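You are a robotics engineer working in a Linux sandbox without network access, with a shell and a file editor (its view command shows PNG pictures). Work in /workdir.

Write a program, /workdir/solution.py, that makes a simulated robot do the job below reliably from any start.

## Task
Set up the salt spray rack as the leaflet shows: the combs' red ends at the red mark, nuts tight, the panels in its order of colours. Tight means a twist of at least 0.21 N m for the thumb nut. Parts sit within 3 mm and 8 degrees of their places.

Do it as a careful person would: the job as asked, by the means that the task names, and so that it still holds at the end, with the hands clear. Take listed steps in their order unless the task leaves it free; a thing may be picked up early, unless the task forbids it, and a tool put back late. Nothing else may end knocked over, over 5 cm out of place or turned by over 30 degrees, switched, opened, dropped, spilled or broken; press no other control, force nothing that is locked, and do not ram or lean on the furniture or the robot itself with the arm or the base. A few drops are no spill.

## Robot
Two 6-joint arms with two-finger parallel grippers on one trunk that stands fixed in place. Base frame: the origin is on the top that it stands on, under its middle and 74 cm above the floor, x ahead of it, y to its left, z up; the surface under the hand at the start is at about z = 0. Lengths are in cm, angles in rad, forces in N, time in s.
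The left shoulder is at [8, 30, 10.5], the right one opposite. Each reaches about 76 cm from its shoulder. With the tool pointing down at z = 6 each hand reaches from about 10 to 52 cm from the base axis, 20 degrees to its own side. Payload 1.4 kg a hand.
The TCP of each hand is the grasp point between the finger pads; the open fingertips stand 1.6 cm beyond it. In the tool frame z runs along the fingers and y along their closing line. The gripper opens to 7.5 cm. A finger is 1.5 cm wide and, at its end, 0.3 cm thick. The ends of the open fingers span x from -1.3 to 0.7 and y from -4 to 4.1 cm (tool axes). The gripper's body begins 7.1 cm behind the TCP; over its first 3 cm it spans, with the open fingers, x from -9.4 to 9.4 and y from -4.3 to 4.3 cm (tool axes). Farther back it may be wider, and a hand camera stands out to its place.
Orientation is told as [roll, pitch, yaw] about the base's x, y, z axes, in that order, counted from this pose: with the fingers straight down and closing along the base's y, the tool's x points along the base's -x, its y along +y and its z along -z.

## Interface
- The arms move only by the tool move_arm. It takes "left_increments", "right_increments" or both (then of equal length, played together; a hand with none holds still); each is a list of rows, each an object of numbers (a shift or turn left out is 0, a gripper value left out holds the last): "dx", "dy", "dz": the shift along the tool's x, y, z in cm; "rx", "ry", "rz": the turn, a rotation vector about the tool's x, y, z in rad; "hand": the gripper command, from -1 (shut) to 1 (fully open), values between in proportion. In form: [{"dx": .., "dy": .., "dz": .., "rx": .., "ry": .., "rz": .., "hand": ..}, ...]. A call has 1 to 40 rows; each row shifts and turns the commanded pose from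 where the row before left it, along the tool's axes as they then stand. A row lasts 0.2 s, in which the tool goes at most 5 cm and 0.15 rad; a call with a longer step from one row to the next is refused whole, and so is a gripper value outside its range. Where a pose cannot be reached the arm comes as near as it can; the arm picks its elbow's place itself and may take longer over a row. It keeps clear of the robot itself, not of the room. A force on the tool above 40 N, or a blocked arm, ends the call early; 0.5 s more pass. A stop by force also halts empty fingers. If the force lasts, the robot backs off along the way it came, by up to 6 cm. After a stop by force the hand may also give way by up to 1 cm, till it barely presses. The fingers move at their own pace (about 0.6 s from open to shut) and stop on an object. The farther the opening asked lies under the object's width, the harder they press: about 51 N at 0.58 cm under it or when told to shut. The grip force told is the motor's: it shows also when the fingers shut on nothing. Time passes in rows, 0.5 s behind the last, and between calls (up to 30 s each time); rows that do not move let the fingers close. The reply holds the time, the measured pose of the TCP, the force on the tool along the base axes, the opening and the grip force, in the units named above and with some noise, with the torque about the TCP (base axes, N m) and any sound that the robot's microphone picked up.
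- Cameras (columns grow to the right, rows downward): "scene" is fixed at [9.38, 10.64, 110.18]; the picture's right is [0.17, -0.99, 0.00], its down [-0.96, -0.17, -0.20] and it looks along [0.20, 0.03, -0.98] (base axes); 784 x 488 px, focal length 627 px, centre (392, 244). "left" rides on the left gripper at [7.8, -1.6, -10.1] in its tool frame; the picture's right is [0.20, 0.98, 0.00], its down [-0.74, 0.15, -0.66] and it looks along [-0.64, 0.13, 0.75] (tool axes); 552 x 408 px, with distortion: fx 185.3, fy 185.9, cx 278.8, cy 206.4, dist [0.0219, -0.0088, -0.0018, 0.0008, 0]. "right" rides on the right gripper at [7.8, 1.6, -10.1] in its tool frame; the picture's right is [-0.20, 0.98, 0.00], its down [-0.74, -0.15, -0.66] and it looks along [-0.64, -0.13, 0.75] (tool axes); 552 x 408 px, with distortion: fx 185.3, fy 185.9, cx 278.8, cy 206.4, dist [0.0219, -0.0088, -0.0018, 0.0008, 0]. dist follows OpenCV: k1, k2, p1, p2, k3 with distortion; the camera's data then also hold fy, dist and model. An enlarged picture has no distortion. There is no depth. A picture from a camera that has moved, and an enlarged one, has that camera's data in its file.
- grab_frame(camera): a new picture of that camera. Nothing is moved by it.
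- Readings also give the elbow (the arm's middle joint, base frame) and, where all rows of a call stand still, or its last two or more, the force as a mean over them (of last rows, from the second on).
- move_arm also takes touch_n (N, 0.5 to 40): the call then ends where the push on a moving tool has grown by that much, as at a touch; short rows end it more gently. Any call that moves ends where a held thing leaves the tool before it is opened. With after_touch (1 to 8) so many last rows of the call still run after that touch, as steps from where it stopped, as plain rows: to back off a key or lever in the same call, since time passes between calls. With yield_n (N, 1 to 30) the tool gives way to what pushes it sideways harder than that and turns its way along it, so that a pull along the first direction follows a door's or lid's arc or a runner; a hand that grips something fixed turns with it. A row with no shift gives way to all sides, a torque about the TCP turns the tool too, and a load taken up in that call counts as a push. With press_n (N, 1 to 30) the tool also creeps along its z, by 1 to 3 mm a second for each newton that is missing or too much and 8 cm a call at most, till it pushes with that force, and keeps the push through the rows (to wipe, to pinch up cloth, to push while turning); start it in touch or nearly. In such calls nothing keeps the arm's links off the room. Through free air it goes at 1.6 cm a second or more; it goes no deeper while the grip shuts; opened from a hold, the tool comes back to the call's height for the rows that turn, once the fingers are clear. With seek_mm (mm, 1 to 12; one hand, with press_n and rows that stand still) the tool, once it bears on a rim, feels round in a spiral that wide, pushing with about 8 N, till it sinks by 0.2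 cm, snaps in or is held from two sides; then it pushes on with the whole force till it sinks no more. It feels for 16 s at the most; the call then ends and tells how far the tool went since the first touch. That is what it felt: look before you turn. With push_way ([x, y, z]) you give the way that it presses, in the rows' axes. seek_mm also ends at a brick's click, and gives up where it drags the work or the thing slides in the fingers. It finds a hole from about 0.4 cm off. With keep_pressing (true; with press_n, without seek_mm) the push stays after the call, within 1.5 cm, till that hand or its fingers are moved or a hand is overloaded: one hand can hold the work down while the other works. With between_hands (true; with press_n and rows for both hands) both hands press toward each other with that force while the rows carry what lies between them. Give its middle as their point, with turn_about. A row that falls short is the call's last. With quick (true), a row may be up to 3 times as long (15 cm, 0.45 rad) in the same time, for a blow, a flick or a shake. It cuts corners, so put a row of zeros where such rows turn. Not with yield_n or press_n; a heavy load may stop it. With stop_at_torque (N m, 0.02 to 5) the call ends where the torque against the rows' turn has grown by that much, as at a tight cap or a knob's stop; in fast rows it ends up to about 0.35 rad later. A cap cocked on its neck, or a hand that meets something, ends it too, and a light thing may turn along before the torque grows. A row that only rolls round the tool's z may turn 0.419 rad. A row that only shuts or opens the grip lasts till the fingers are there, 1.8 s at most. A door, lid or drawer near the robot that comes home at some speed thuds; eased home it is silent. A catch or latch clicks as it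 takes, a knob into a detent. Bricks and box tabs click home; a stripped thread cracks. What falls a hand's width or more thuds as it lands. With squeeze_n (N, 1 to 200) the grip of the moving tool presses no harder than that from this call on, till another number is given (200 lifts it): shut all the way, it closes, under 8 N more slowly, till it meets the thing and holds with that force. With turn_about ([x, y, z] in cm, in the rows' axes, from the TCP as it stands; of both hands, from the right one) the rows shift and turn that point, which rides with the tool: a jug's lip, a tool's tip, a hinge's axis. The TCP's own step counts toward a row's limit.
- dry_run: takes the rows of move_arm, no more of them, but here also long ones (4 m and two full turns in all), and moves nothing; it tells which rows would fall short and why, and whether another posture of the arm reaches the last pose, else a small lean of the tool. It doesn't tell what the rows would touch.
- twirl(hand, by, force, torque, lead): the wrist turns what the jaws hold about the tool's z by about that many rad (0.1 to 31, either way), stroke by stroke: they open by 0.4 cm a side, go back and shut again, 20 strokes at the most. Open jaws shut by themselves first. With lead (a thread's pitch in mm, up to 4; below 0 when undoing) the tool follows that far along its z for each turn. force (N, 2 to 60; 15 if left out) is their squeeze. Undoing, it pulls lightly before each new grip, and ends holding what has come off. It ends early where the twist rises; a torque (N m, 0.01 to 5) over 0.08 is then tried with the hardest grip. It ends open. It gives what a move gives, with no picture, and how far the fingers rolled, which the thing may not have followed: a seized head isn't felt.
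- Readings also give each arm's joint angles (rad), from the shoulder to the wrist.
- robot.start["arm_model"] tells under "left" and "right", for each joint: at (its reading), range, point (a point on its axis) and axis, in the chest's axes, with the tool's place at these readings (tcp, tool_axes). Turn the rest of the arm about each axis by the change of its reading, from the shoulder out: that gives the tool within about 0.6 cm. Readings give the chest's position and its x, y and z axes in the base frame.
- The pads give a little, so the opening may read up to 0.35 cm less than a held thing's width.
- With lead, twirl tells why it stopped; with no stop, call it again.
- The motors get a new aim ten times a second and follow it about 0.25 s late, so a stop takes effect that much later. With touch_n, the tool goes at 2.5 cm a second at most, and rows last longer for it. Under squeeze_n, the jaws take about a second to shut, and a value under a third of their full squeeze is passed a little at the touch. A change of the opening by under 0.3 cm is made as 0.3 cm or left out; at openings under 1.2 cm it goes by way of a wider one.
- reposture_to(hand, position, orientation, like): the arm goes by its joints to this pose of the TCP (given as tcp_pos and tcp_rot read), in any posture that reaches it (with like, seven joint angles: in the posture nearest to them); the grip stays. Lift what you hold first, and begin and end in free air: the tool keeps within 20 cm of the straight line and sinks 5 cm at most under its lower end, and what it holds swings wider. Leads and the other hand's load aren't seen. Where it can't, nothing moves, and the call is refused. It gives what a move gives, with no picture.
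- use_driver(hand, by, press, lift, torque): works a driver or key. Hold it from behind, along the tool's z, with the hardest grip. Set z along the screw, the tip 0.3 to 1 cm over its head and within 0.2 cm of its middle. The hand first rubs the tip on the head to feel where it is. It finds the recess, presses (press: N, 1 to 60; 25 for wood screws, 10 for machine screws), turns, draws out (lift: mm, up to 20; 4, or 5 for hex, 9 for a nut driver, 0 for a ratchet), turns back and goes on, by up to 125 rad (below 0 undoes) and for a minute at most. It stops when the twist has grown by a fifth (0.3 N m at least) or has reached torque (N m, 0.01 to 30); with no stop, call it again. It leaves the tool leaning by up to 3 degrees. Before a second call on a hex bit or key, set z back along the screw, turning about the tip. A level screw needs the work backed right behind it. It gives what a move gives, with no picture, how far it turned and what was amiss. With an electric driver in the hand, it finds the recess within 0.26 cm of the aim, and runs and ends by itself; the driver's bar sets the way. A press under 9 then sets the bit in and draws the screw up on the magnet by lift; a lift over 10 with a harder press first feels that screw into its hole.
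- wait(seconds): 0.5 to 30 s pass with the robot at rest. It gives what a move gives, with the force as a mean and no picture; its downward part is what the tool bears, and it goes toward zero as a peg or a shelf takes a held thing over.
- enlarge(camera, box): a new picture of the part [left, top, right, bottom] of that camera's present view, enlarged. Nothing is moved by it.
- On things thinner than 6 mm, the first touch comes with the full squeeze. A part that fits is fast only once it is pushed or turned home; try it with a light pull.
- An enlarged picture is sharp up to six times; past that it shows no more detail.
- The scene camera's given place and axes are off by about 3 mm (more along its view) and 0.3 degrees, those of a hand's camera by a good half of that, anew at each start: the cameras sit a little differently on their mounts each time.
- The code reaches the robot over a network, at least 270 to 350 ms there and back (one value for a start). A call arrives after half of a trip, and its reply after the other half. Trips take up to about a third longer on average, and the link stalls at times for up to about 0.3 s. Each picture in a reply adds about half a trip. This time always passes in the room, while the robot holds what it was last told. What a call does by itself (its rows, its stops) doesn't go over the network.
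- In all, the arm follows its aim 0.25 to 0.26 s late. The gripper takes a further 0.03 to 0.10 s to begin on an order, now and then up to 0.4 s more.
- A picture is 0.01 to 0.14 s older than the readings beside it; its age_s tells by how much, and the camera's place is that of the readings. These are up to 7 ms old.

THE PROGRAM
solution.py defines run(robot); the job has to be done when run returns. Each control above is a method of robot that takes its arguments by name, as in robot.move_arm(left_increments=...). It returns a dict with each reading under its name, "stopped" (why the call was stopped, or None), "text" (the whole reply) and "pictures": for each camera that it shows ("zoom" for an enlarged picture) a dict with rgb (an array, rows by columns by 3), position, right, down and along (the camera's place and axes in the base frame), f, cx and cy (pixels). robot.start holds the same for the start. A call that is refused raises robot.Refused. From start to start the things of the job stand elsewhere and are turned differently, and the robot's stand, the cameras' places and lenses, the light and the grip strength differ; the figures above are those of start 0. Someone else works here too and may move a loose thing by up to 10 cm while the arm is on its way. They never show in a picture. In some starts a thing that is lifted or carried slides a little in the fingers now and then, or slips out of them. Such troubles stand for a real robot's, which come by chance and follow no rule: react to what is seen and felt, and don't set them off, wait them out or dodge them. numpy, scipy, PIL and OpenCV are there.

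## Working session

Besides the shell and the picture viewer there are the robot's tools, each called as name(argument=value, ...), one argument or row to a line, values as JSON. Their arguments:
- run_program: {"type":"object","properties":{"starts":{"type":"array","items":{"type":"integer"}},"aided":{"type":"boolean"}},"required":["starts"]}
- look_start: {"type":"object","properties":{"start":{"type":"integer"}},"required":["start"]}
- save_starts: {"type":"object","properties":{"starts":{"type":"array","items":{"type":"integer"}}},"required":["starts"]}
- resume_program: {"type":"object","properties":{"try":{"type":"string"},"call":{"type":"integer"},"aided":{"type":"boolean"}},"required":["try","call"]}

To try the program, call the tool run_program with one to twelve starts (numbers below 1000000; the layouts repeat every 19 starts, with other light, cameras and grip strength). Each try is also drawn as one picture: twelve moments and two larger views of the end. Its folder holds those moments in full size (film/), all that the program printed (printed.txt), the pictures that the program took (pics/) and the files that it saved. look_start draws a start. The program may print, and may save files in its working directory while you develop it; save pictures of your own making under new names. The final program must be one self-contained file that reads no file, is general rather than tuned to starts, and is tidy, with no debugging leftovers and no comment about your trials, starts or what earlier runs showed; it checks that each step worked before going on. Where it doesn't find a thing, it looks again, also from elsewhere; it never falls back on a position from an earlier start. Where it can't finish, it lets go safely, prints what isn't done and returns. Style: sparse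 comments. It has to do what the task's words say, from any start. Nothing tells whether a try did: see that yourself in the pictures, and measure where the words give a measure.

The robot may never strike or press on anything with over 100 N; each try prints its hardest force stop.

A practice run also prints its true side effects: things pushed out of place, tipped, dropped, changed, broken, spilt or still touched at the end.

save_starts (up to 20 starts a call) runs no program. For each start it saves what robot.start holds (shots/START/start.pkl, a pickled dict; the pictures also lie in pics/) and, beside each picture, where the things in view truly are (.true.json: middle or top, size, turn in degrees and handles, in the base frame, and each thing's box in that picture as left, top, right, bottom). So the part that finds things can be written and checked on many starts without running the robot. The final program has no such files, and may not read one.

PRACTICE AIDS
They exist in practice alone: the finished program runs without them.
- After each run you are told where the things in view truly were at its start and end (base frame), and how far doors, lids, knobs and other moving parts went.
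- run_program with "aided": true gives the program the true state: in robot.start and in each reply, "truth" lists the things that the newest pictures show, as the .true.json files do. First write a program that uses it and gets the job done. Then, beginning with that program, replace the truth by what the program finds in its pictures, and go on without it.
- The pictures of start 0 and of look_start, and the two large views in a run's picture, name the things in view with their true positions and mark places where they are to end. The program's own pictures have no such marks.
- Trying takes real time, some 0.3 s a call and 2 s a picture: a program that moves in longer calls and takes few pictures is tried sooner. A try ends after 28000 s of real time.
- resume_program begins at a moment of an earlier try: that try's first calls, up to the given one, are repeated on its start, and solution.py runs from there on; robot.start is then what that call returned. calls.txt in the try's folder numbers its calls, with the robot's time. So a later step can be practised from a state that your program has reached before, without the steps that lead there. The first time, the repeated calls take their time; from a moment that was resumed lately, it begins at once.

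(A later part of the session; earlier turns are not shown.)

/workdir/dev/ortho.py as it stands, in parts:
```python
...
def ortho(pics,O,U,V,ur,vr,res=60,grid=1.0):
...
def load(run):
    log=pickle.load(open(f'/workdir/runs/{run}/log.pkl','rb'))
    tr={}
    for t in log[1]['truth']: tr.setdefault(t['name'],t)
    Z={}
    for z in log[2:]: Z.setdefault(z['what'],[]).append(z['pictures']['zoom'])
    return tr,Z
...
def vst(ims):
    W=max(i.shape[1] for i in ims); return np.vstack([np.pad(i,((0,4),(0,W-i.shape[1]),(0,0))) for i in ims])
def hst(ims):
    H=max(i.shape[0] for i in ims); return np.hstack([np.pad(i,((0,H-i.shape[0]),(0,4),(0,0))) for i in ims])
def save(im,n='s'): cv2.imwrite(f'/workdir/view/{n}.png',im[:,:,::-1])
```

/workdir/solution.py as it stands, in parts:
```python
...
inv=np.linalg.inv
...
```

```bash
mkdir -p /workdir/src && cd /workdir/src && cat > p0_geom.py <<'E'
"""Sets up the salt spray rack as its leaflet shows. Lengths are in cm, angles in rad."""
import itertools

import cv2
import numpy as np
from numpy.linalg import inv, norm
from scipy.ndimage import gaussian_filter1d
from scipy.optimize import linear_sum_assignment
from scipy.sparse.csgraph import dijkstra
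from scipy.spatial import ConvexHull
from scipy.spatial.transform import Rotation

DEG = np.pi / 180
UP = np.array([0.0, 0.0, 1.0])
RNG = np.random.default_rng(0)


class Trouble(Exception):
    """A step did not work and has to be tried anew."""


# ---------------------------------------------------------------- geometry

def turn(axis, angle):
    c, s = np.cos(angle), np.sin(angle)
    i, j = (axis + 1) % 3, (axis + 2) % 3
    T = np.tile(np.eye(4), np.shape(angle) + (1, 1))
    T[..., i, i], T[..., i, j], T[..., j, i], T[..., j, j] = c, -s, s, c
    return T


def rx(angle):
    return turn(0, angle)


def ry(angle):
    return turn(1, angle)


def rz(angle):
    return turn(2, angle)


def shift(x=0.0, y=0.0, z=0.0):
    p = np.stack(np.broadcast_arrays(x, y, z), -1)
    T = np.tile(np.eye(4), p.shape[:-1] + (1, 1))
    T[..., :3, 3] = p
    return T


def apply(T, X):
    return X @ np.swapaxes(T[..., :3, :3], -1, -2) + T[..., None, :3, 3]


def twist(d):
    T = shift(*d[:3])
    T[:3, :3] = Rotation.from_rotvec(d[3:]).as_matrix()
    return T


def untwist(T):
    return np.r_[T[:3, 3], Rotation.from_matrix(T[:3, :3]).as_rotvec()]


def adjoint(T):
    R, A = T[:3, :3], np.zeros((6, 6))
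    A[:3, :3] = A[3:, 3:] = R
    A[:3, 3:] = np.cross(T[:3, 3], R.T).T
    return A


def blend(A, B, t):
    return A @ twist(t * untwist(inv(A) @ B))


def spread(shifts, turns):
    return np.diag(np.r_[np.ones(3) * shifts, np.ones(3) * turns * DEG] ** 2)


def unit(v):
    return v / np.maximum(norm(v, axis=-1, keepdims=True), 1e-9)


def ramp(x, low, high):
    return np.clip((x - low) / (high - low), 0, 1)

E
cat > p1_arm.py <<'E'

# ---------------------------------------------------------------- arms

DOWN = ry(np.pi)
LINKS = [(2, 0, 0), (0, 0, 26.4), (24.5, 0, 6), (0, 0, -7.4), (0, 0, 0)]
AXES = [2, 1, 1, 1, 0, 2]
FLANGE = shift(-4.4, 0, -16.63) @ DOWN
LOW = np.array([-2.4, -1.45, -1.4, -3.0, -1.4, -1.98])
HIGH = np.array([2.4, 1.98, 1.41, -0.09, 1.4, 1.98])
FRICTION = np.array([0.55, 1.1, 0.9, 0.95, 0.75, 0.8]) * DEG
OPEN = 7.5


class Arm:
    def __init__(self, robot, name):
        self.robot, self.name = robot, name
        self.side = 1 if name == "left" else -1
        self.root = np.array([6.0, 30.0 * self.side, 10.5])
        self.held = None
        self.opening = OPEN
        self.travel = np.zeros(6)
        self.q = None
        self.read(robot.start)
        self.command = self.q.copy()
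        self.lag_fit = np.zeros((6, 4))
        self.lag_fit[:, 1] = FRICTION
        self.lag_cov = np.tile(np.diag([0.15, 0.3, 0.5, 0.4]) ** 2 * DEG ** 2, (6, 1, 1))
        self.boost = np.zeros((2, 6))

    def frames(self, q):
        F = [shift(*self.root) @ rz(q[..., 0])]
        for j, link in enumerate(LINKS, 1):
            F.append(F[-1] @ shift(*link) @ turn(AXES[j], q[..., j]))
        return np.stack(F + [F[-1] @ FLANGE], -3)

    def tool(self, q):
        return self.frames(q)[..., 6, :, :]

    def jacobian(self, q):
        """Twist of the tool, in its own axes, for each joint."""
        F = inv(self.tool(q)) @ self.frames(q)[:6]
        axes = F[np.arange(6), :3, AXES]
        return np.vstack([np.cross(F[:, :3, 3], axes).T, axes.T])

    def solve(self, T):
        """Joint angles for tool poses, and how far inside their limits they lie."""
        W = T @ inv(FLANGE)
        w = W[..., :3, 3] - self.root
        swing = np.arctan2(w[..., 1], w[..., 0])
        M = rz(-swing) @ W
        pitch = np.arctan2(M[..., 0, 2], M[..., 2, 2])
        pitch = np.where(pitch > 2.2, pitch - 2 * np.pi, pitch)
        lean, roll = -np.arcsin(np.clip(M[..., 1, 2], -1, 1)), np.arctan2(M[..., 1, 0], M[..., 1, 1])
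        r, z = np.hypot(w[..., 0], w[..., 1]) - 2 + 7.4 * np.sin(pitch), w[..., 2] + 7.4 * np.cos(pitch)
        upper, fore = 26.4, np.hypot(24.5, 6)
        bend = np.arccos(np.clip((r * r + z * z - upper ** 2 - fore ** 2) / (2 * upper * fore), -1, 1))
        shoulder = np.arctan2(r, z) - np.arctan2(fore * np.sin(bend), upper + fore * np.cos(bend))
        elbow = bend - np.arctan2(24.5, 6)
        q = np.stack([swing, shoulder, elbow, pitch - shoulder - elbow, lean, roll], -1)
        room = np.minimum(q - LOW, HIGH - q).min(-1)
        return q, np.minimum(room, np.minimum(bend - 0.35, (np.hypot(w[..., 0], w[..., 1]) - 6) / 20))

    def loads(self, q):
        """Rough gravity moment on each joint, 1 being a large one."""
        F = self.frames(q)
        hand = F[5, :3, 3] - 5 * F[5, :3, 2]
        arms = np.array([hand] * 6) - F[:6, :3, 3]
        arms[1] = 0.6 * arms[1] + 0.4 * (F[2, :3, 3] - F[1, :3, 3])
        return np.cross(arms, -UP).__mul__(F[np.arange(6), :3, AXES]).sum(1) / [1, 30, 30, 15, 15, 15]

    def read(self, reply):
        n, s = self.name, self.side
        a = reply[n + "_joint angles"]
        q = np.array([-s * a[0], a[1], a[3] - np.pi / 2, a[4] - np.pi / 2, s * (a[5] - np.pi / 2), s * a[6]])
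        roll, pitch, yaw = reply[n + "_tcp_rot"]
        T = shift(*reply[n + "_tcp_pos"]) @ rz(yaw) @ ry(pitch) @ rx(roll) @ DOWN
        self.note(q, T)
        self.width = reply[n + "_width"]
        self.force = np.array(reply[n + "_force"])

    def note(self, q, T):
        weight = np.array([80.0] * 3 + [1100.0] * 3)
        J = self.jacobian(q) * weight[:, None]
        q = q + np.linalg.solve(J.T @ J + 1e6 * np.eye(6), J.T @ (untwist(inv(self.tool(q)) @ T) * weight))
        if self.q is not None:
            self.travel += np.abs(q - self.q)
        self.q = q

    def lag_terms(self, q, way):
        load = self.loads(q)
        return np.stack([np.ones(6), way * np.ones(6), load, np.abs(load) * way], 1)

    def lag(self, q, way):
        """How far the command must lead each joint to move it that way (0: to leave it at rest)."""
        return (self.lag_terms(q, way) * self.lag_fit).sum(1)

    def learn_lag(self, way, moved):
        terms = self.lag_terms(self.q, way)
        for j in np.flatnonzero(moved):
            P = self.lag_cov[j] + np.diag([0.03, 0.03, 0, 0]) ** 2 * DEG ** 2
            gain = P @ terms[j] / (terms[j] @ P @ terms[j] + (0.18 * DEG) ** 2)
            miss = self.command[j] - self.q[j] - terms[j] @ self.lag_fit[j]
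            self.lag_fit[j] += gain * np.clip(miss, -DEG, DEG)
            self.lag_cov[j] = P - np.outer(gain, terms[j] @ P)

    def play(self, commands, opening=None, **options):
        """Sends joint commands as rows; raises Trouble if the robot stops them."""
        limit = (13.0, 0.4) if options.get("quick") else (4.5, 0.14)
        steps, last = [], self.command
        for goal in np.clip(commands, LOW - 0.04, HIGH + 0.04):
            for n in itertools.count(1):
                Q = np.linspace(last, goal, n + 1)
                T = self.tool(Q)
                D = np.array([untwist(d) for d in inv(T[:-1]) @ T[1:]])
                if norm(D[:, :3], axis=1).max() < limit[0] and norm(D[:, 3:], axis=1).max() < limit[1]:
                    break
            steps += zip(Q[1:], D)
            last = goal
        for i in range(0, len(steps), 40):
            rows = [dict(zip(("dx", "dy", "dz", "rx", "ry", "rz"), map(float, d))) for _, d in steps[i:i + 40]]
            if opening is not None:
                self.opening = opening
                rows[0]["hand"] = float(np.clip(2 * opening / OPEN - 1, -1, 1))
            reply = self.robot.move_arm(**{self.name + "_increments": rows}, **options)
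            self.read(reply)
            self.command = steps[i:i + 40][-1][0]
            if reply["stopped"]:
                self.resync()
                raise Trouble(f"the {self.name} arm was stopped: {reply['stopped']}")

    def resync(self):
        """Makes the commanded pose known again by naming the present one."""
        q = np.clip(self.q + self.lag(self.q, 0), LOW - 0.04, HIGH + 0.04)
        T = self.tool(q)
        angles = Rotation.from_matrix((T @ DOWN)[:3, :3]).as_euler("xyz")
        self.read(self.robot.reposture_to(hand=self.name, position=T[:3, 3].tolist(), orientation=angles.tolist()))
        self.command = q

    def follow(self, path, free=True, opening=None):
        """Runs along joint waypoints, leading each joint by its friction."""
        path = np.vstack([self.q, path])
        way, run, commands = np.zeros(6), np.zeros(6), []
        for i in range(1, len(path)):
            step = path[i] - path[i - 1]
            run = np.where(step * run < 0, step, run + step)
            new = np.clip(run / (0.12 * DEG), -1, 1)
            if np.abs(new - way).max() > 0.8:
                commands.append(path[i - 1] + self.lag(path[i - 1], new))
            way = new
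            commands.append(path[i] + self.lag(path[i], way))
        self.play(commands, opening)
        if free:
            self.learn_lag(way, np.abs(run) > 1.2 * DEG)

    def nudge(self, change):
        """Moves joints by fractions of a degree with short pulses."""
        q, way = self.q, np.sign(change) * (np.abs(change) > 0.03 * DEG)
        slot = ((way > 0).astype(int), np.arange(6))
        pulse = q + self.lag(q, way) + way * (self.boost[slot] + 1.4 * np.abs(change))
        self.play([pulse, pulse, q + change + self.lag(q, 0)])
        short = np.abs(way) * (change - (self.q - q)) * way
        self.boost[slot] = np.clip(self.boost[slot] + 0.9 * np.clip(short, -0.4 * DEG, 0.3 * DEG), -0.6 * DEG, 0.9 * DEG)

    def settle(self, goal, frame, tolerance, tries=8):
        """Brings a frame that rides on the tool within tolerance of where the goal angles put it."""
        target = self.tool(goal) @ frame
        for attempt in range(tries + 1):
            error = untwist(inv(self.tool(self.q) @ frame) @ target) / tolerance
            if np.abs(error).max() < 1 or attempt == tries:
                return np.abs(error).max()
            J = adjoint(inv(frame)) @ self.jacobian(self.q) / tolerance[:, None]
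            for joints in ([3, 4, 5], [0, 3, 4, 5], [0, 1, 3, 4, 5], [0, 2, 3, 4, 5], [0, 1, 2, 3, 4, 5]):
                change = np.zeros(6)
                A = J[:, joints]
                change[joints] = np.linalg.solve(A.T @ A + np.eye(len(joints)) * (0.3 / DEG) ** 2, A.T @ error)
                if np.abs(error - J @ change).max() < 0.65:
                    break
            if np.abs(change).max() > 1.0 * DEG:
                self.follow([self.q + change])
            else:
                self.nudge(change)

E
cat > /workdir/dev/e6.py <<'E'

import pickle
def run(robot):
    arms=[Arm(robot,n) for n in ('left','right')]; log=[]
    for a in arms:
        a.resync(); goal=a.q
        for i in range(14):
            while True:
                az=RNG.uniform(-0.2,0.9)*a.side; r=RNG.uniform(20,46)
                T=shift(*(a.root[:2]+r*np.array([np.cos(az),np.sin(az)])),RNG.uniform(15,19))@rz(az)@ry(-RNG.uniform(0,0.7))@rz(RNG.uniform(-1.6,1.6))@DOWN
                q,room=a.solve(T); q2,room2=a.solve(shift(z=2.5)@T)
                if min(room,room2)>0.03 and T[0,3]<42: break
            a.follow([q2]); e0=a.q-q2; l0=(a.command-a.q,a.loads(a.q))
            a.follow(a.solve(shift(z=np.linspace(2,0,5))@T)[0]); e1=a.q-q; l1=(a.command-a.q,a.loads(a.q))
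            frame=np.eye(4); frame[:3,:3]=T[:3,:3].T; frame=shift(z=2)@frame
            tol=np.array([.035,.035,.12,1*DEG,1*DEG,.3*DEG]); E=[]
            for k in range(9):
                E.append(untwist(inv(a.tool(a.q)@frame)@T@frame))
                if a.settle(q,frame,tol,1)<1: break
            E.append(untwist(inv(a.tool(a.q)@frame)@T@frame))
            log.append((a.name,e0,e1,l0,l1,np.array(E),a.lag_fit.copy(),a.boost.copy()))
    pickle.dump(log,open('log.pkl','wb'))
E
cat p0_geom.py p1_arm.py ../dev/e6.py > ../solution.py; cd ..; python3 - <<'E'
import pickle,numpy as np,solution as S
class R: start=pickle.load(open('shots/0/start.pkl','rb'))
a=S.Arm(R,'right'); print(a.q,a.tool(a.q)[:3,3],a.solve(a.tool(a.q)),a.loads(a.q))
Q=S.RNG.uniform(S.LOW,S.HIGH,(2000,6)); q,room=a.solve(a.tool(Q)); ok=room>0; print(ok.mean(),np.mean(np.abs(q-Q).max(1)[ok]<1e-6), np.abs(a.tool(q[ok])-a.tool(Q[ok])).max())
E
```

```text
[ 0.00774844  0.45043334 -0.28263653 -0.15152512  0.01732252 -0.01436849] [ 39.85771907 -29.38637094  12.13915394] (array([ 0.00774844,  0.45043334, -0.28263653, -0.15152512,  0.01732252,
       -0.01436849]), np.float64(0.06152512208557778)) [ 0.00000000e+00  8.82237323e-01  8.31873852e-01 -1.34498557e-02
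 -5.77311963e-03  1.72026745e-18]
0.655 0.9641221374045802 2.842170943040401e-14
```

run_program(
  starts=[13,8],
)

```text
start 13: the program crashed; ended at 6 s after 3 calls; force stops 0; side effects: none; picture: runs/010_start13/film.png
truly, at the start (base frame, cm): rack base middle [32.1, -20.1, 2.5], turned -88.0 degrees; slotted comb middle [43.9, -1.8, 1.6], turned -88.0 degrees; clamp bar middle [39.0, -44.4, 0.5], turned 99.0 degrees; slotted comb middle [46.2, -35.5, 1.6], turned -88.0 degrees; clamp bar middle [18.6, -25.9, 0.5], turned -178.0 degrees; silver test panel middle [20.0, 10.6, 5.6], turned -108.0 degrees; red test panel middle [23.7, 22.0, 5.6], turned -108.0 degrees; gold test panel middle [17.6, 2.9, 5.6], turned -108.0 degrees; blue test panel middle [22.5, 18.2, 5.6], turned -108.0 degrees; black test panel middle [18.9, 7.1, 5.6], turned -108.0 degrees; green test panel middle [21.3, 14.4, 5.6], turned -108.0 degrees; fog cylinder middle [45.3, -62.9, 5.0], turned 73.0 degrees; fog funnel middle [28.5, -47.6, 3.9], turned 165.0 degrees; fog cylinder middle [17.4, -67.9, 5.0], turned 136.0 degrees; fog funnel middle [16.2, -52.4, 3.9], turned -94.0 degrees; thumb nut middle [9.8, -52.6, 0.8], turned 91.0 degrees
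truly, at the end (base frame, cm): rack base middle [32.1, -20.1, 2.5], turned -88.0 degrees; slotted comb middle [43.9, -1.8, 1.6], turned -88.0 degrees; clamp bar middle [39.0, -44.4, 0.5], turned 99.0 degrees; slotted comb middle [46.2, -35.5, 1.6], turned -88.0 degrees; clamp bar middle [18.6, -25.9, 0.5], turned -178.0 degrees; silver test panel middle [20.0, 10.6, 5.6], turned -108.0 degrees; red test panel middle [23.7, 22.0, 5.6], turned -108.0 degrees; gold test panel middle [17.6, 2.9, 5.6], turned -108.0 degrees; blue test panel middle [22.5, 18.2, 5.6], turned -108.0 degrees; black test panel middle [18.9, 7.1, 5.6], turned -108.0 degrees; green test panel middle [21.3, 14.4, 5.6], turned -108.0 degrees; fog cylinder middle [45.3, -62.9, 5.0], turned 73.0 degrees; fog funnel middle [28.5, -47.6, 3.9], turned 165.0 degrees; fog cylinder middle [17.4, -67.9, 5.0], turned 136.0 degrees; fog funnel middle [16.2, -52.4, 3.9], turned -94.0 degrees; thumb nut middle [9.8, -52.6, 0.8], turned 91.0 degrees
Traceback (most recent call last):
  File "solution.py", line 281, in run
    a.follow([q2]); e0=a.q-q2; l0=(a.command-a.q,a.loads(a.q))
    ~~~~~~~~^^^^^^
  File "solution.py", line 237, in follow
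    self.play(commands, opening)
    ~~~~~~~~~^^^^^^^^^^^^^^^^^^^
  File "solution.py", line 215, in play
    raise Trouble(f"the {self.name} arm was stopped: {reply['stopped']}")
<run_path>.Trouble: the left arm was stopped: stopped in row 17 (left hand): the arm was blocked; the commanded pose is now the measured one

start 8: the program crashed; ended at 7 s after 3 calls; force stops 0; side effects: none; picture: runs/010_start8/film.png
truly, at the start (base frame, cm): rack base middle [25.6, -20.7, 2.5], turned -106.0 degrees; slotted comb middle [43.3, 3.2, 1.6], turned -95.0 degrees; clamp bar middle [28.7, -69.7, 0.5], turned 97.0 degrees; slotted comb middle [46.8, -41.5, 1.6], turned -99.0 degrees; clamp bar middle [21.6, -49.3, 0.5], turned -178.0 degrees; silver test panel middle [21.3, 8.4, 5.6], turned -125.0 degrees; red test panel middle [28.3, 18.1, 5.6], turned -125.0 degrees; gold test panel middle [16.7, 1.8, 5.6], turned -125.0 degrees; blue test panel middle [26.0, 14.9, 5.6], turned -125.0 degrees; black test panel middle [19.2, 5.4, 5.6], turned -125.0 degrees; green test panel middle [23.6, 11.6, 5.6], turned -125.0 degrees; fog cylinder middle [4.9, -57.4, 5.0], turned 11.0 degrees; fog funnel middle [34.9, -51.7, 3.9], turned 23.0 degrees; fog cylinder middle [14.9, -59.3, 5.0], turned 24.0 degrees; fog funnel middle [41.3, -65.2, 3.9], turned 92.0 degrees; thumb nut middle [33.7, -43.8, 0.8], turned -72.0 degrees
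truly, at the end (base frame, cm): rack base middle [25.6, -20.7, 2.5], turned -106.0 degrees; slotted comb middle [43.3, 3.2, 1.6], turned -95.0 degrees; clamp bar middle [28.7, -69.7, 0.5], turned 97.0 degrees; slotted comb middle [46.8, -41.5, 1.6], turned -99.0 degrees; clamp bar middle [21.6, -49.3, 0.5], turned -178.0 degrees; silver test panel middle [21.3, 8.4, 5.6], turned -125.0 degrees; red test panel middle [28.3, 18.1, 5.6], turned -125.0 degrees; gold test panel middle [16.7, 1.8, 5.6], turned -125.0 degrees; blue test panel middle [26.0, 14.9, 5.6], turned -125.0 degrees; black test panel middle [19.2, 5.4, 5.6], turned -125.0 degrees; green test panel middle [23.6, 11.6, 5.6], turned -125.0 degrees; fog cylinder middle [4.9, -57.4, 5.0], turned 11.0 degrees; fog funnel middle [34.9, -51.7, 3.9], turned 23.0 degrees; fog cylinder middle [14.9, -59.3, 5.0], turned 24.0 degrees; fog funnel middle [41.3, -65.2, 3.9], turned 92.0 degrees; thumb nut middle [33.7, -43.8, 0.8], turned -72.0 degrees
Traceback (most recent call last):
  File "solution.py", line 281, in run
    a.follow([q2]); e0=a.q-q2; l0=(a.command-a.q,a.loads(a.q))
    ~~~~~~~~^^^^^^
  File "solution.py", line 237, in follow
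    self.play(commands, opening)
    ~~~~~~~~~^^^^^^^^^^^^^^^^^^^
  File "solution.py", line 215, in play
    raise Trouble(f"the {self.name} arm was stopped: {reply['stopped']}")
<run_path>.Trouble: the left arm was stopped: stopped in row 17 (left hand): the arm was blocked; the commanded pose is now the measured one
```

```bash
cd /workdir; cut -c1-900 runs/010_start13/calls.txt; python3 - <<'E'
import pickle,numpy as np,solution as S
from solution import *
np.set_printoptions(precision=2,suppress=True)
class R: start=pickle.load(open('shots/13/start.pkl','rb'))
a=S.Arm(R,'left')
while True:
    az=RNG.uniform(-0.2,0.9)*a.side; r=RNG.uniform(20,46)
    T=shift(*(a.root[:2]+r*np.array([np.cos(az),np.sin(az)])),RNG.uniform(15,19))@rz(az)@ry(-RNG.uniform(0,0.7))@rz(RNG.uniform(-1.6,1.6))@DOWN
    q,room=a.solve(T); q2,room2=a.solve(shift(z=2.5)@T)
    if min(room,room2)>0.03 and T[0,3]<42: break
print(a.q,q2,T)
E
```

```text
1 0.9 s reposture_to
2 5.0 s move_arm
3 6.0 s reposture_to
[-0.01  0.44 -0.23 -0.2  -0.01  0.02] [ 0.95  0.05 -0.06 -0.37 -0.05  1.26] [[ 0.59 -0.76  0.26 30.82]
 [-0.8  -0.53  0.27 55.76]
 [-0.07 -0.37 -0.93 17.92]
 [ 0.    0.    0.    1.  ]]
```

View /workdir/runs/010_start13/film.png

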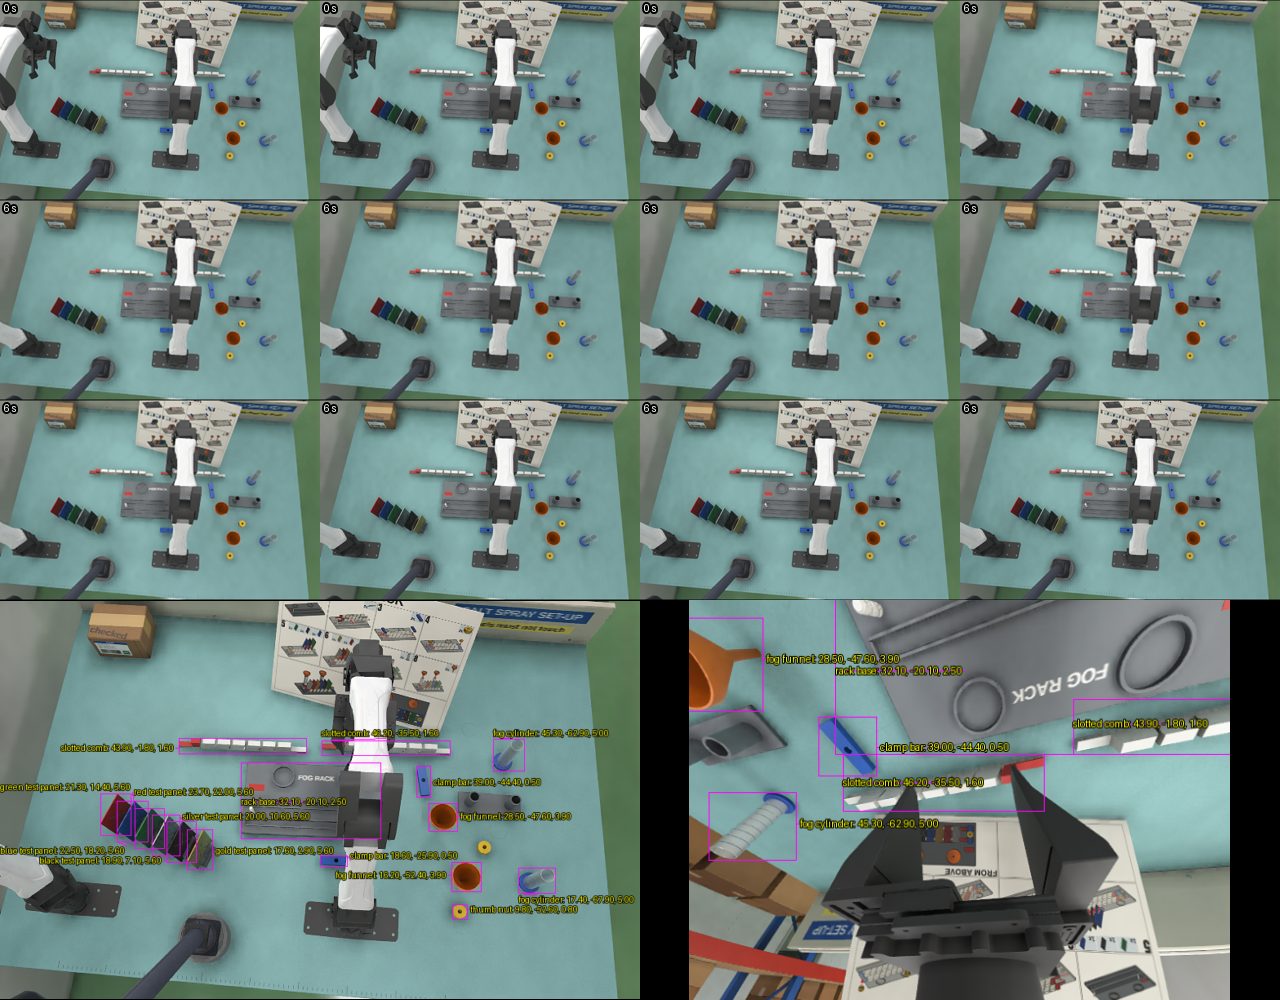

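```bash
cd /workdir/dev; cat > m2.py <<'E'
from ortho import *
ims=[]
for s in (0,2,4,6,7,8,10,11,13,14,15,16,17,18,1):
    st=pickle.load(open(f'../shots/{s}/start.pkl','rb')); p=st['pictures']['scene']
    im=ortho([p],[0,0,0],[0,-1,0],[1,0,0],(-100,100),(-20,90),res=3.3,grid=20)
    cv2.putText(im,str(s),(30,50),0,1,(255,0,255),2); ims.append(im)
save(vst([hst(ims[i:i+3]) for i in range(0,15,3)]))
E
python3 m2.py
```

```text
(no output)
```

View /workdir/view/s.png

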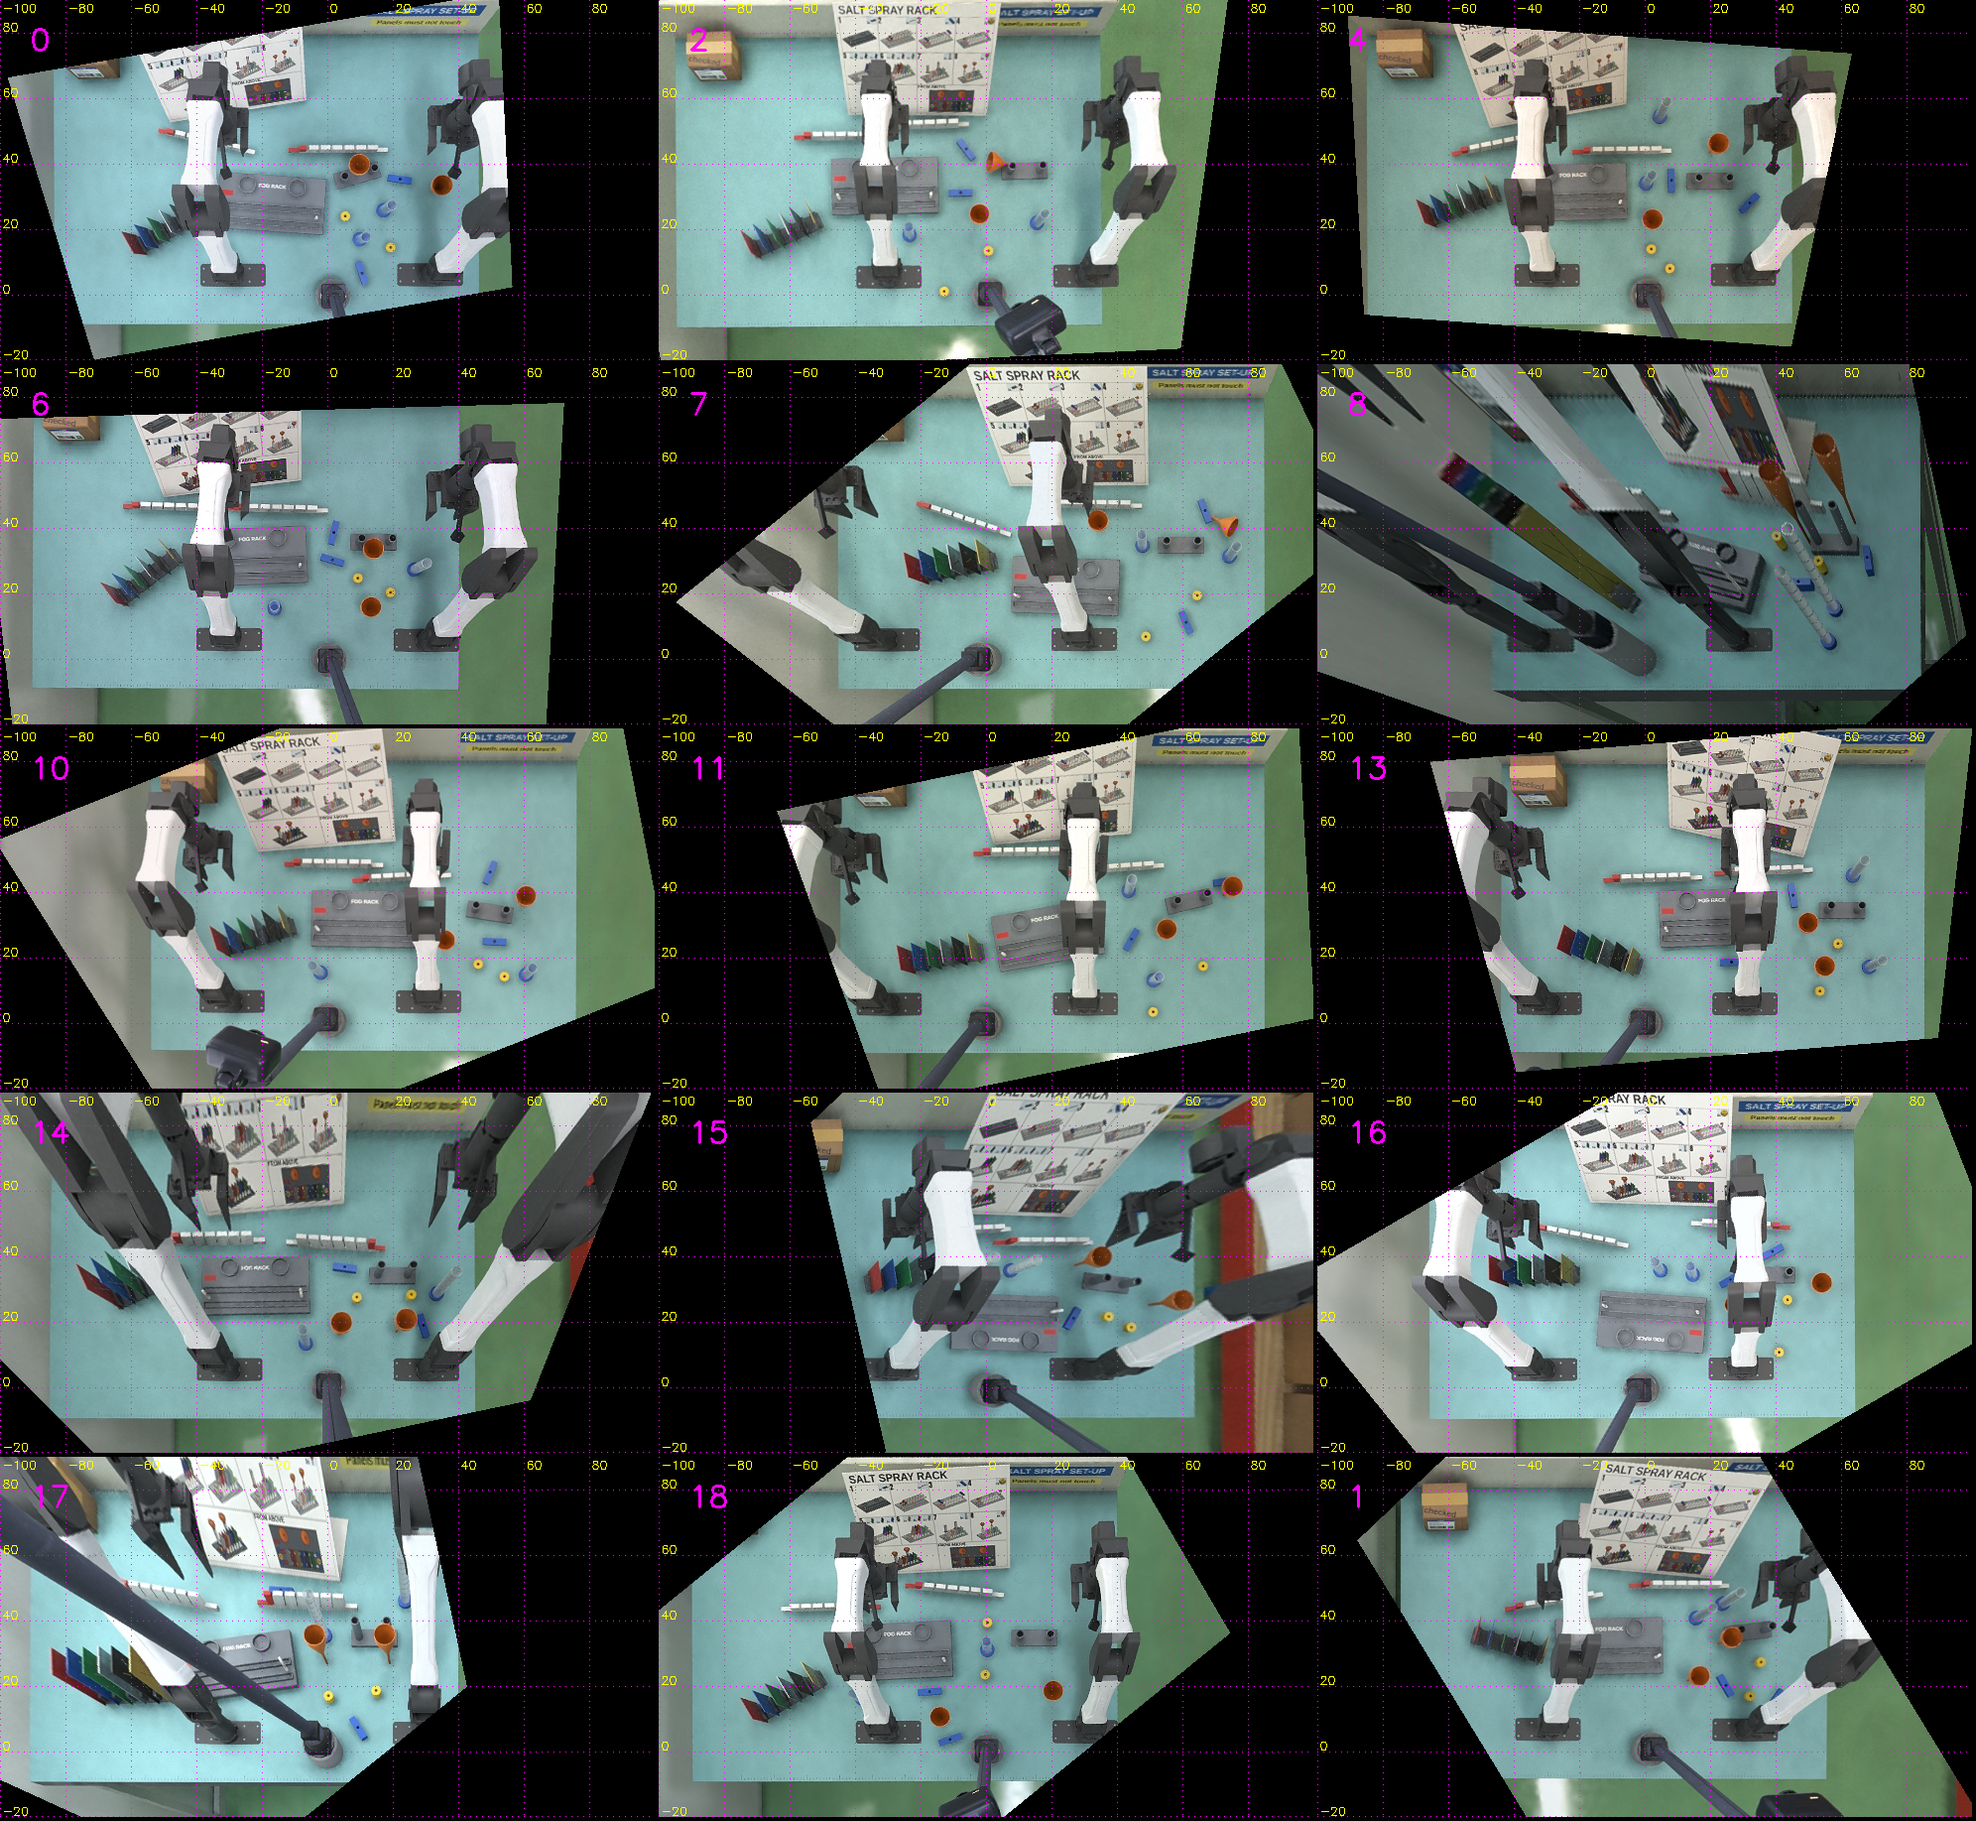

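```bash
cd /workdir/src; python3 - <<'E'
s=open('p1_arm.py').read()
s=s.replace("""                self.resync()
                raise""","""                self.command = self.q.copy()
                raise""")
s=s.replace("np.cross(arms, -UP).__mul__(F[np.arange(6), :3, AXES]).sum(1)","(np.cross(arms, -UP) * F[np.arange(6), :3, AXES]).sum(1)")
open('p1_arm.py','w').write(s)
E
sed -i 's/az=RNG.uniform(-0.2,0.9)\*a.side/az=RNG.uniform(-0.35,0.15)*a.side/' ../dev/e6.py; cat p0_geom.py p1_arm.py ../dev/e6.py > ../solution.py
```

```text
(no output)
```

run_program(
  starts=[1,16],
)

```text
start 1: the program ran to its end; ended at 355 s after 210 calls; force stops 0; side effects: none; picture: runs/011_start1/film.png
truly, at the start (base frame, cm): rack base middle [31.1, 11.8, 2.5], turned -89.0 degrees; slotted comb middle [44.5, 28.6, 1.6], turned -81.0 degrees; clamp bar middle [15.1, -38.8, 0.5], turned 55.0 degrees; slotted comb middle [49.4, -9.3, 1.6], turned -90.0 degrees; clamp bar middle [19.4, -23.6, 0.5], turned 121.0 degrees; silver test panel middle [30.8, 40.1, 5.6], turned -106.0 degrees; red test panel middle [34.1, 51.6, 5.6], turned -106.0 degrees; gold test panel middle [28.6, 32.4, 5.6], turned -106.0 degrees; blue test panel middle [33.0, 47.8, 5.6], turned -106.0 degrees; black test panel middle [29.8, 36.5, 5.6], turned -106.0 degrees; green test panel middle [31.9, 43.9, 5.6], turned -106.0 degrees; fog cylinder middle [39.8, -14.8, 5.0], turned -120.0 degrees; fog funnel middle [21.0, -12.4, 3.9], turned -113.0 degrees; fog cylinder middle [44.2, -22.8, 5.0], turned -71.0 degrees; fog funnel middle [32.1, -21.6, 3.9], turned 85.0 degrees; thumb nut middle [26.3, -33.8, 0.8], turned -25.0 degrees
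truly, at the end (base frame, cm): rack base middle [31.1, 11.8, 2.5], turned -89.0 degrees; slotted comb middle [44.5, 28.6, 1.6], turned -81.0 degrees; clamp bar middle [15.1, -38.8, 0.5], turned 55.0 degrees; slotted comb middle [49.4, -9.3, 1.6], turned -90.0 degrees; clamp bar middle [19.4, -23.6, 0.5], turned 121.0 degrees; silver test panel middle [30.8, 40.1, 5.6], turned -106.0 degrees; red test panel middle [34.1, 51.6, 5.6], turned -106.0 degrees; gold test panel middle [28.6, 32.4, 5.6], turned -106.0 degrees; blue test panel middle [33.0, 47.8, 5.6], turned -106.0 degrees; black test panel middle [29.8, 36.5, 5.6], turned -106.0 degrees; green test panel middle [31.9, 43.9, 5.6], turned -106.0 degrees; fog cylinder middle [39.8, -14.8, 5.0], turned -120.0 degrees; fog funnel middle [21.0, -12.4, 3.9], turned -113.0 degrees; fog cylinder middle [44.2, -22.8, 5.0], turned -71.0 degrees; fog funnel middle [32.1, -21.6, 3.9], turned 85.0 degrees; thumb nut middle [26.3, -33.8, 0.8], turned -25.0 degrees

start 16: the program ran to its end; ended at 347 s after 209 calls; force stops 0; side effects: none; picture: runs/011_start16/film.png
truly, at the start (base frame, cm): rack base middle [20.2, -2.9, 2.5], turned 86.0 degrees; slotted comb middle [46.4, 18.8, 1.6], turned -101.0 degrees; clamp bar middle [33.2, -26.8, 0.5], turned 30.0 degrees; slotted comb middle [49.5, -30.0, 1.6], turned 87.0 degrees; clamp bar middle [41.6, -39.6, 0.5], turned 27.0 degrees; silver test panel middle [34.7, 28.3, 5.6], turned -89.0 degrees; red test panel middle [34.5, 40.3, 5.6], turned -89.0 degrees; gold test panel middle [34.8, 20.3, 5.6], turned -89.0 degrees; blue test panel middle [34.6, 36.3, 5.6], turned -89.0 degrees; black test panel middle [34.7, 24.7, 5.6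], turned -89.0 degrees; green test panel middle [34.6, 32.3, 5.6], turned -89.0 degrees; fog cylinder middle [36.1, -5.5, 5.0], turned -102.0 degrees; fog funnel middle [30.6, -52.7, 3.9], turned -52.0 degrees; fog cylinder middle [34.8, -15.3, 5.0], turned -108.0 degrees; fog funnel middle [24.4, -27.8, 3.9], turned 161.0 degrees; thumb nut middle [26.8, -44.0, 0.8], turned -38.0 degrees
truly, at the end (base frame, cm): rack base middle [20.2, -2.9, 2.5], turned 86.0 degrees; slotted comb middle [46.4, 18.8, 1.6], turned -101.0 degrees; clamp bar middle [33.2, -26.8, 0.5], turned 30.0 degrees; slotted comb middle [49.5, -30.0, 1.6], turned 87.0 degrees; clamp bar middle [41.6, -39.6, 0.5], turned 27.0 degrees; silver test panel middle [34.7, 28.3, 5.6], turned -89.0 degrees; red test panel middle [34.5, 40.3, 5.6], turned -89.0 degrees; gold test panel middle [34.8, 20.3, 5.6], turned -89.0 degrees; blue test panel middle [34.6, 36.3, 5.6], turned -89.0 degrees; black test panel middle [34.7, 24.7, 5.6], turned -89.0 degrees; green test panel middle [34.6, 32.3, 5.6], turned -89.0 degrees; fog cylinder middle [36.1, -5.5, 5.0], turned -102.0 degrees; fog funnel middle [30.6, -52.7, 3.9], turned -52.0 degrees; fog cylinder middle [34.8, -15.3, 5.0], turned -108.0 degrees; fog funnel middle [24.4, -27.8, 3.9], turned 161.0 degrees; thumb nut middle [26.8, -44.0, 0.8], turned -38.0 degrees
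```

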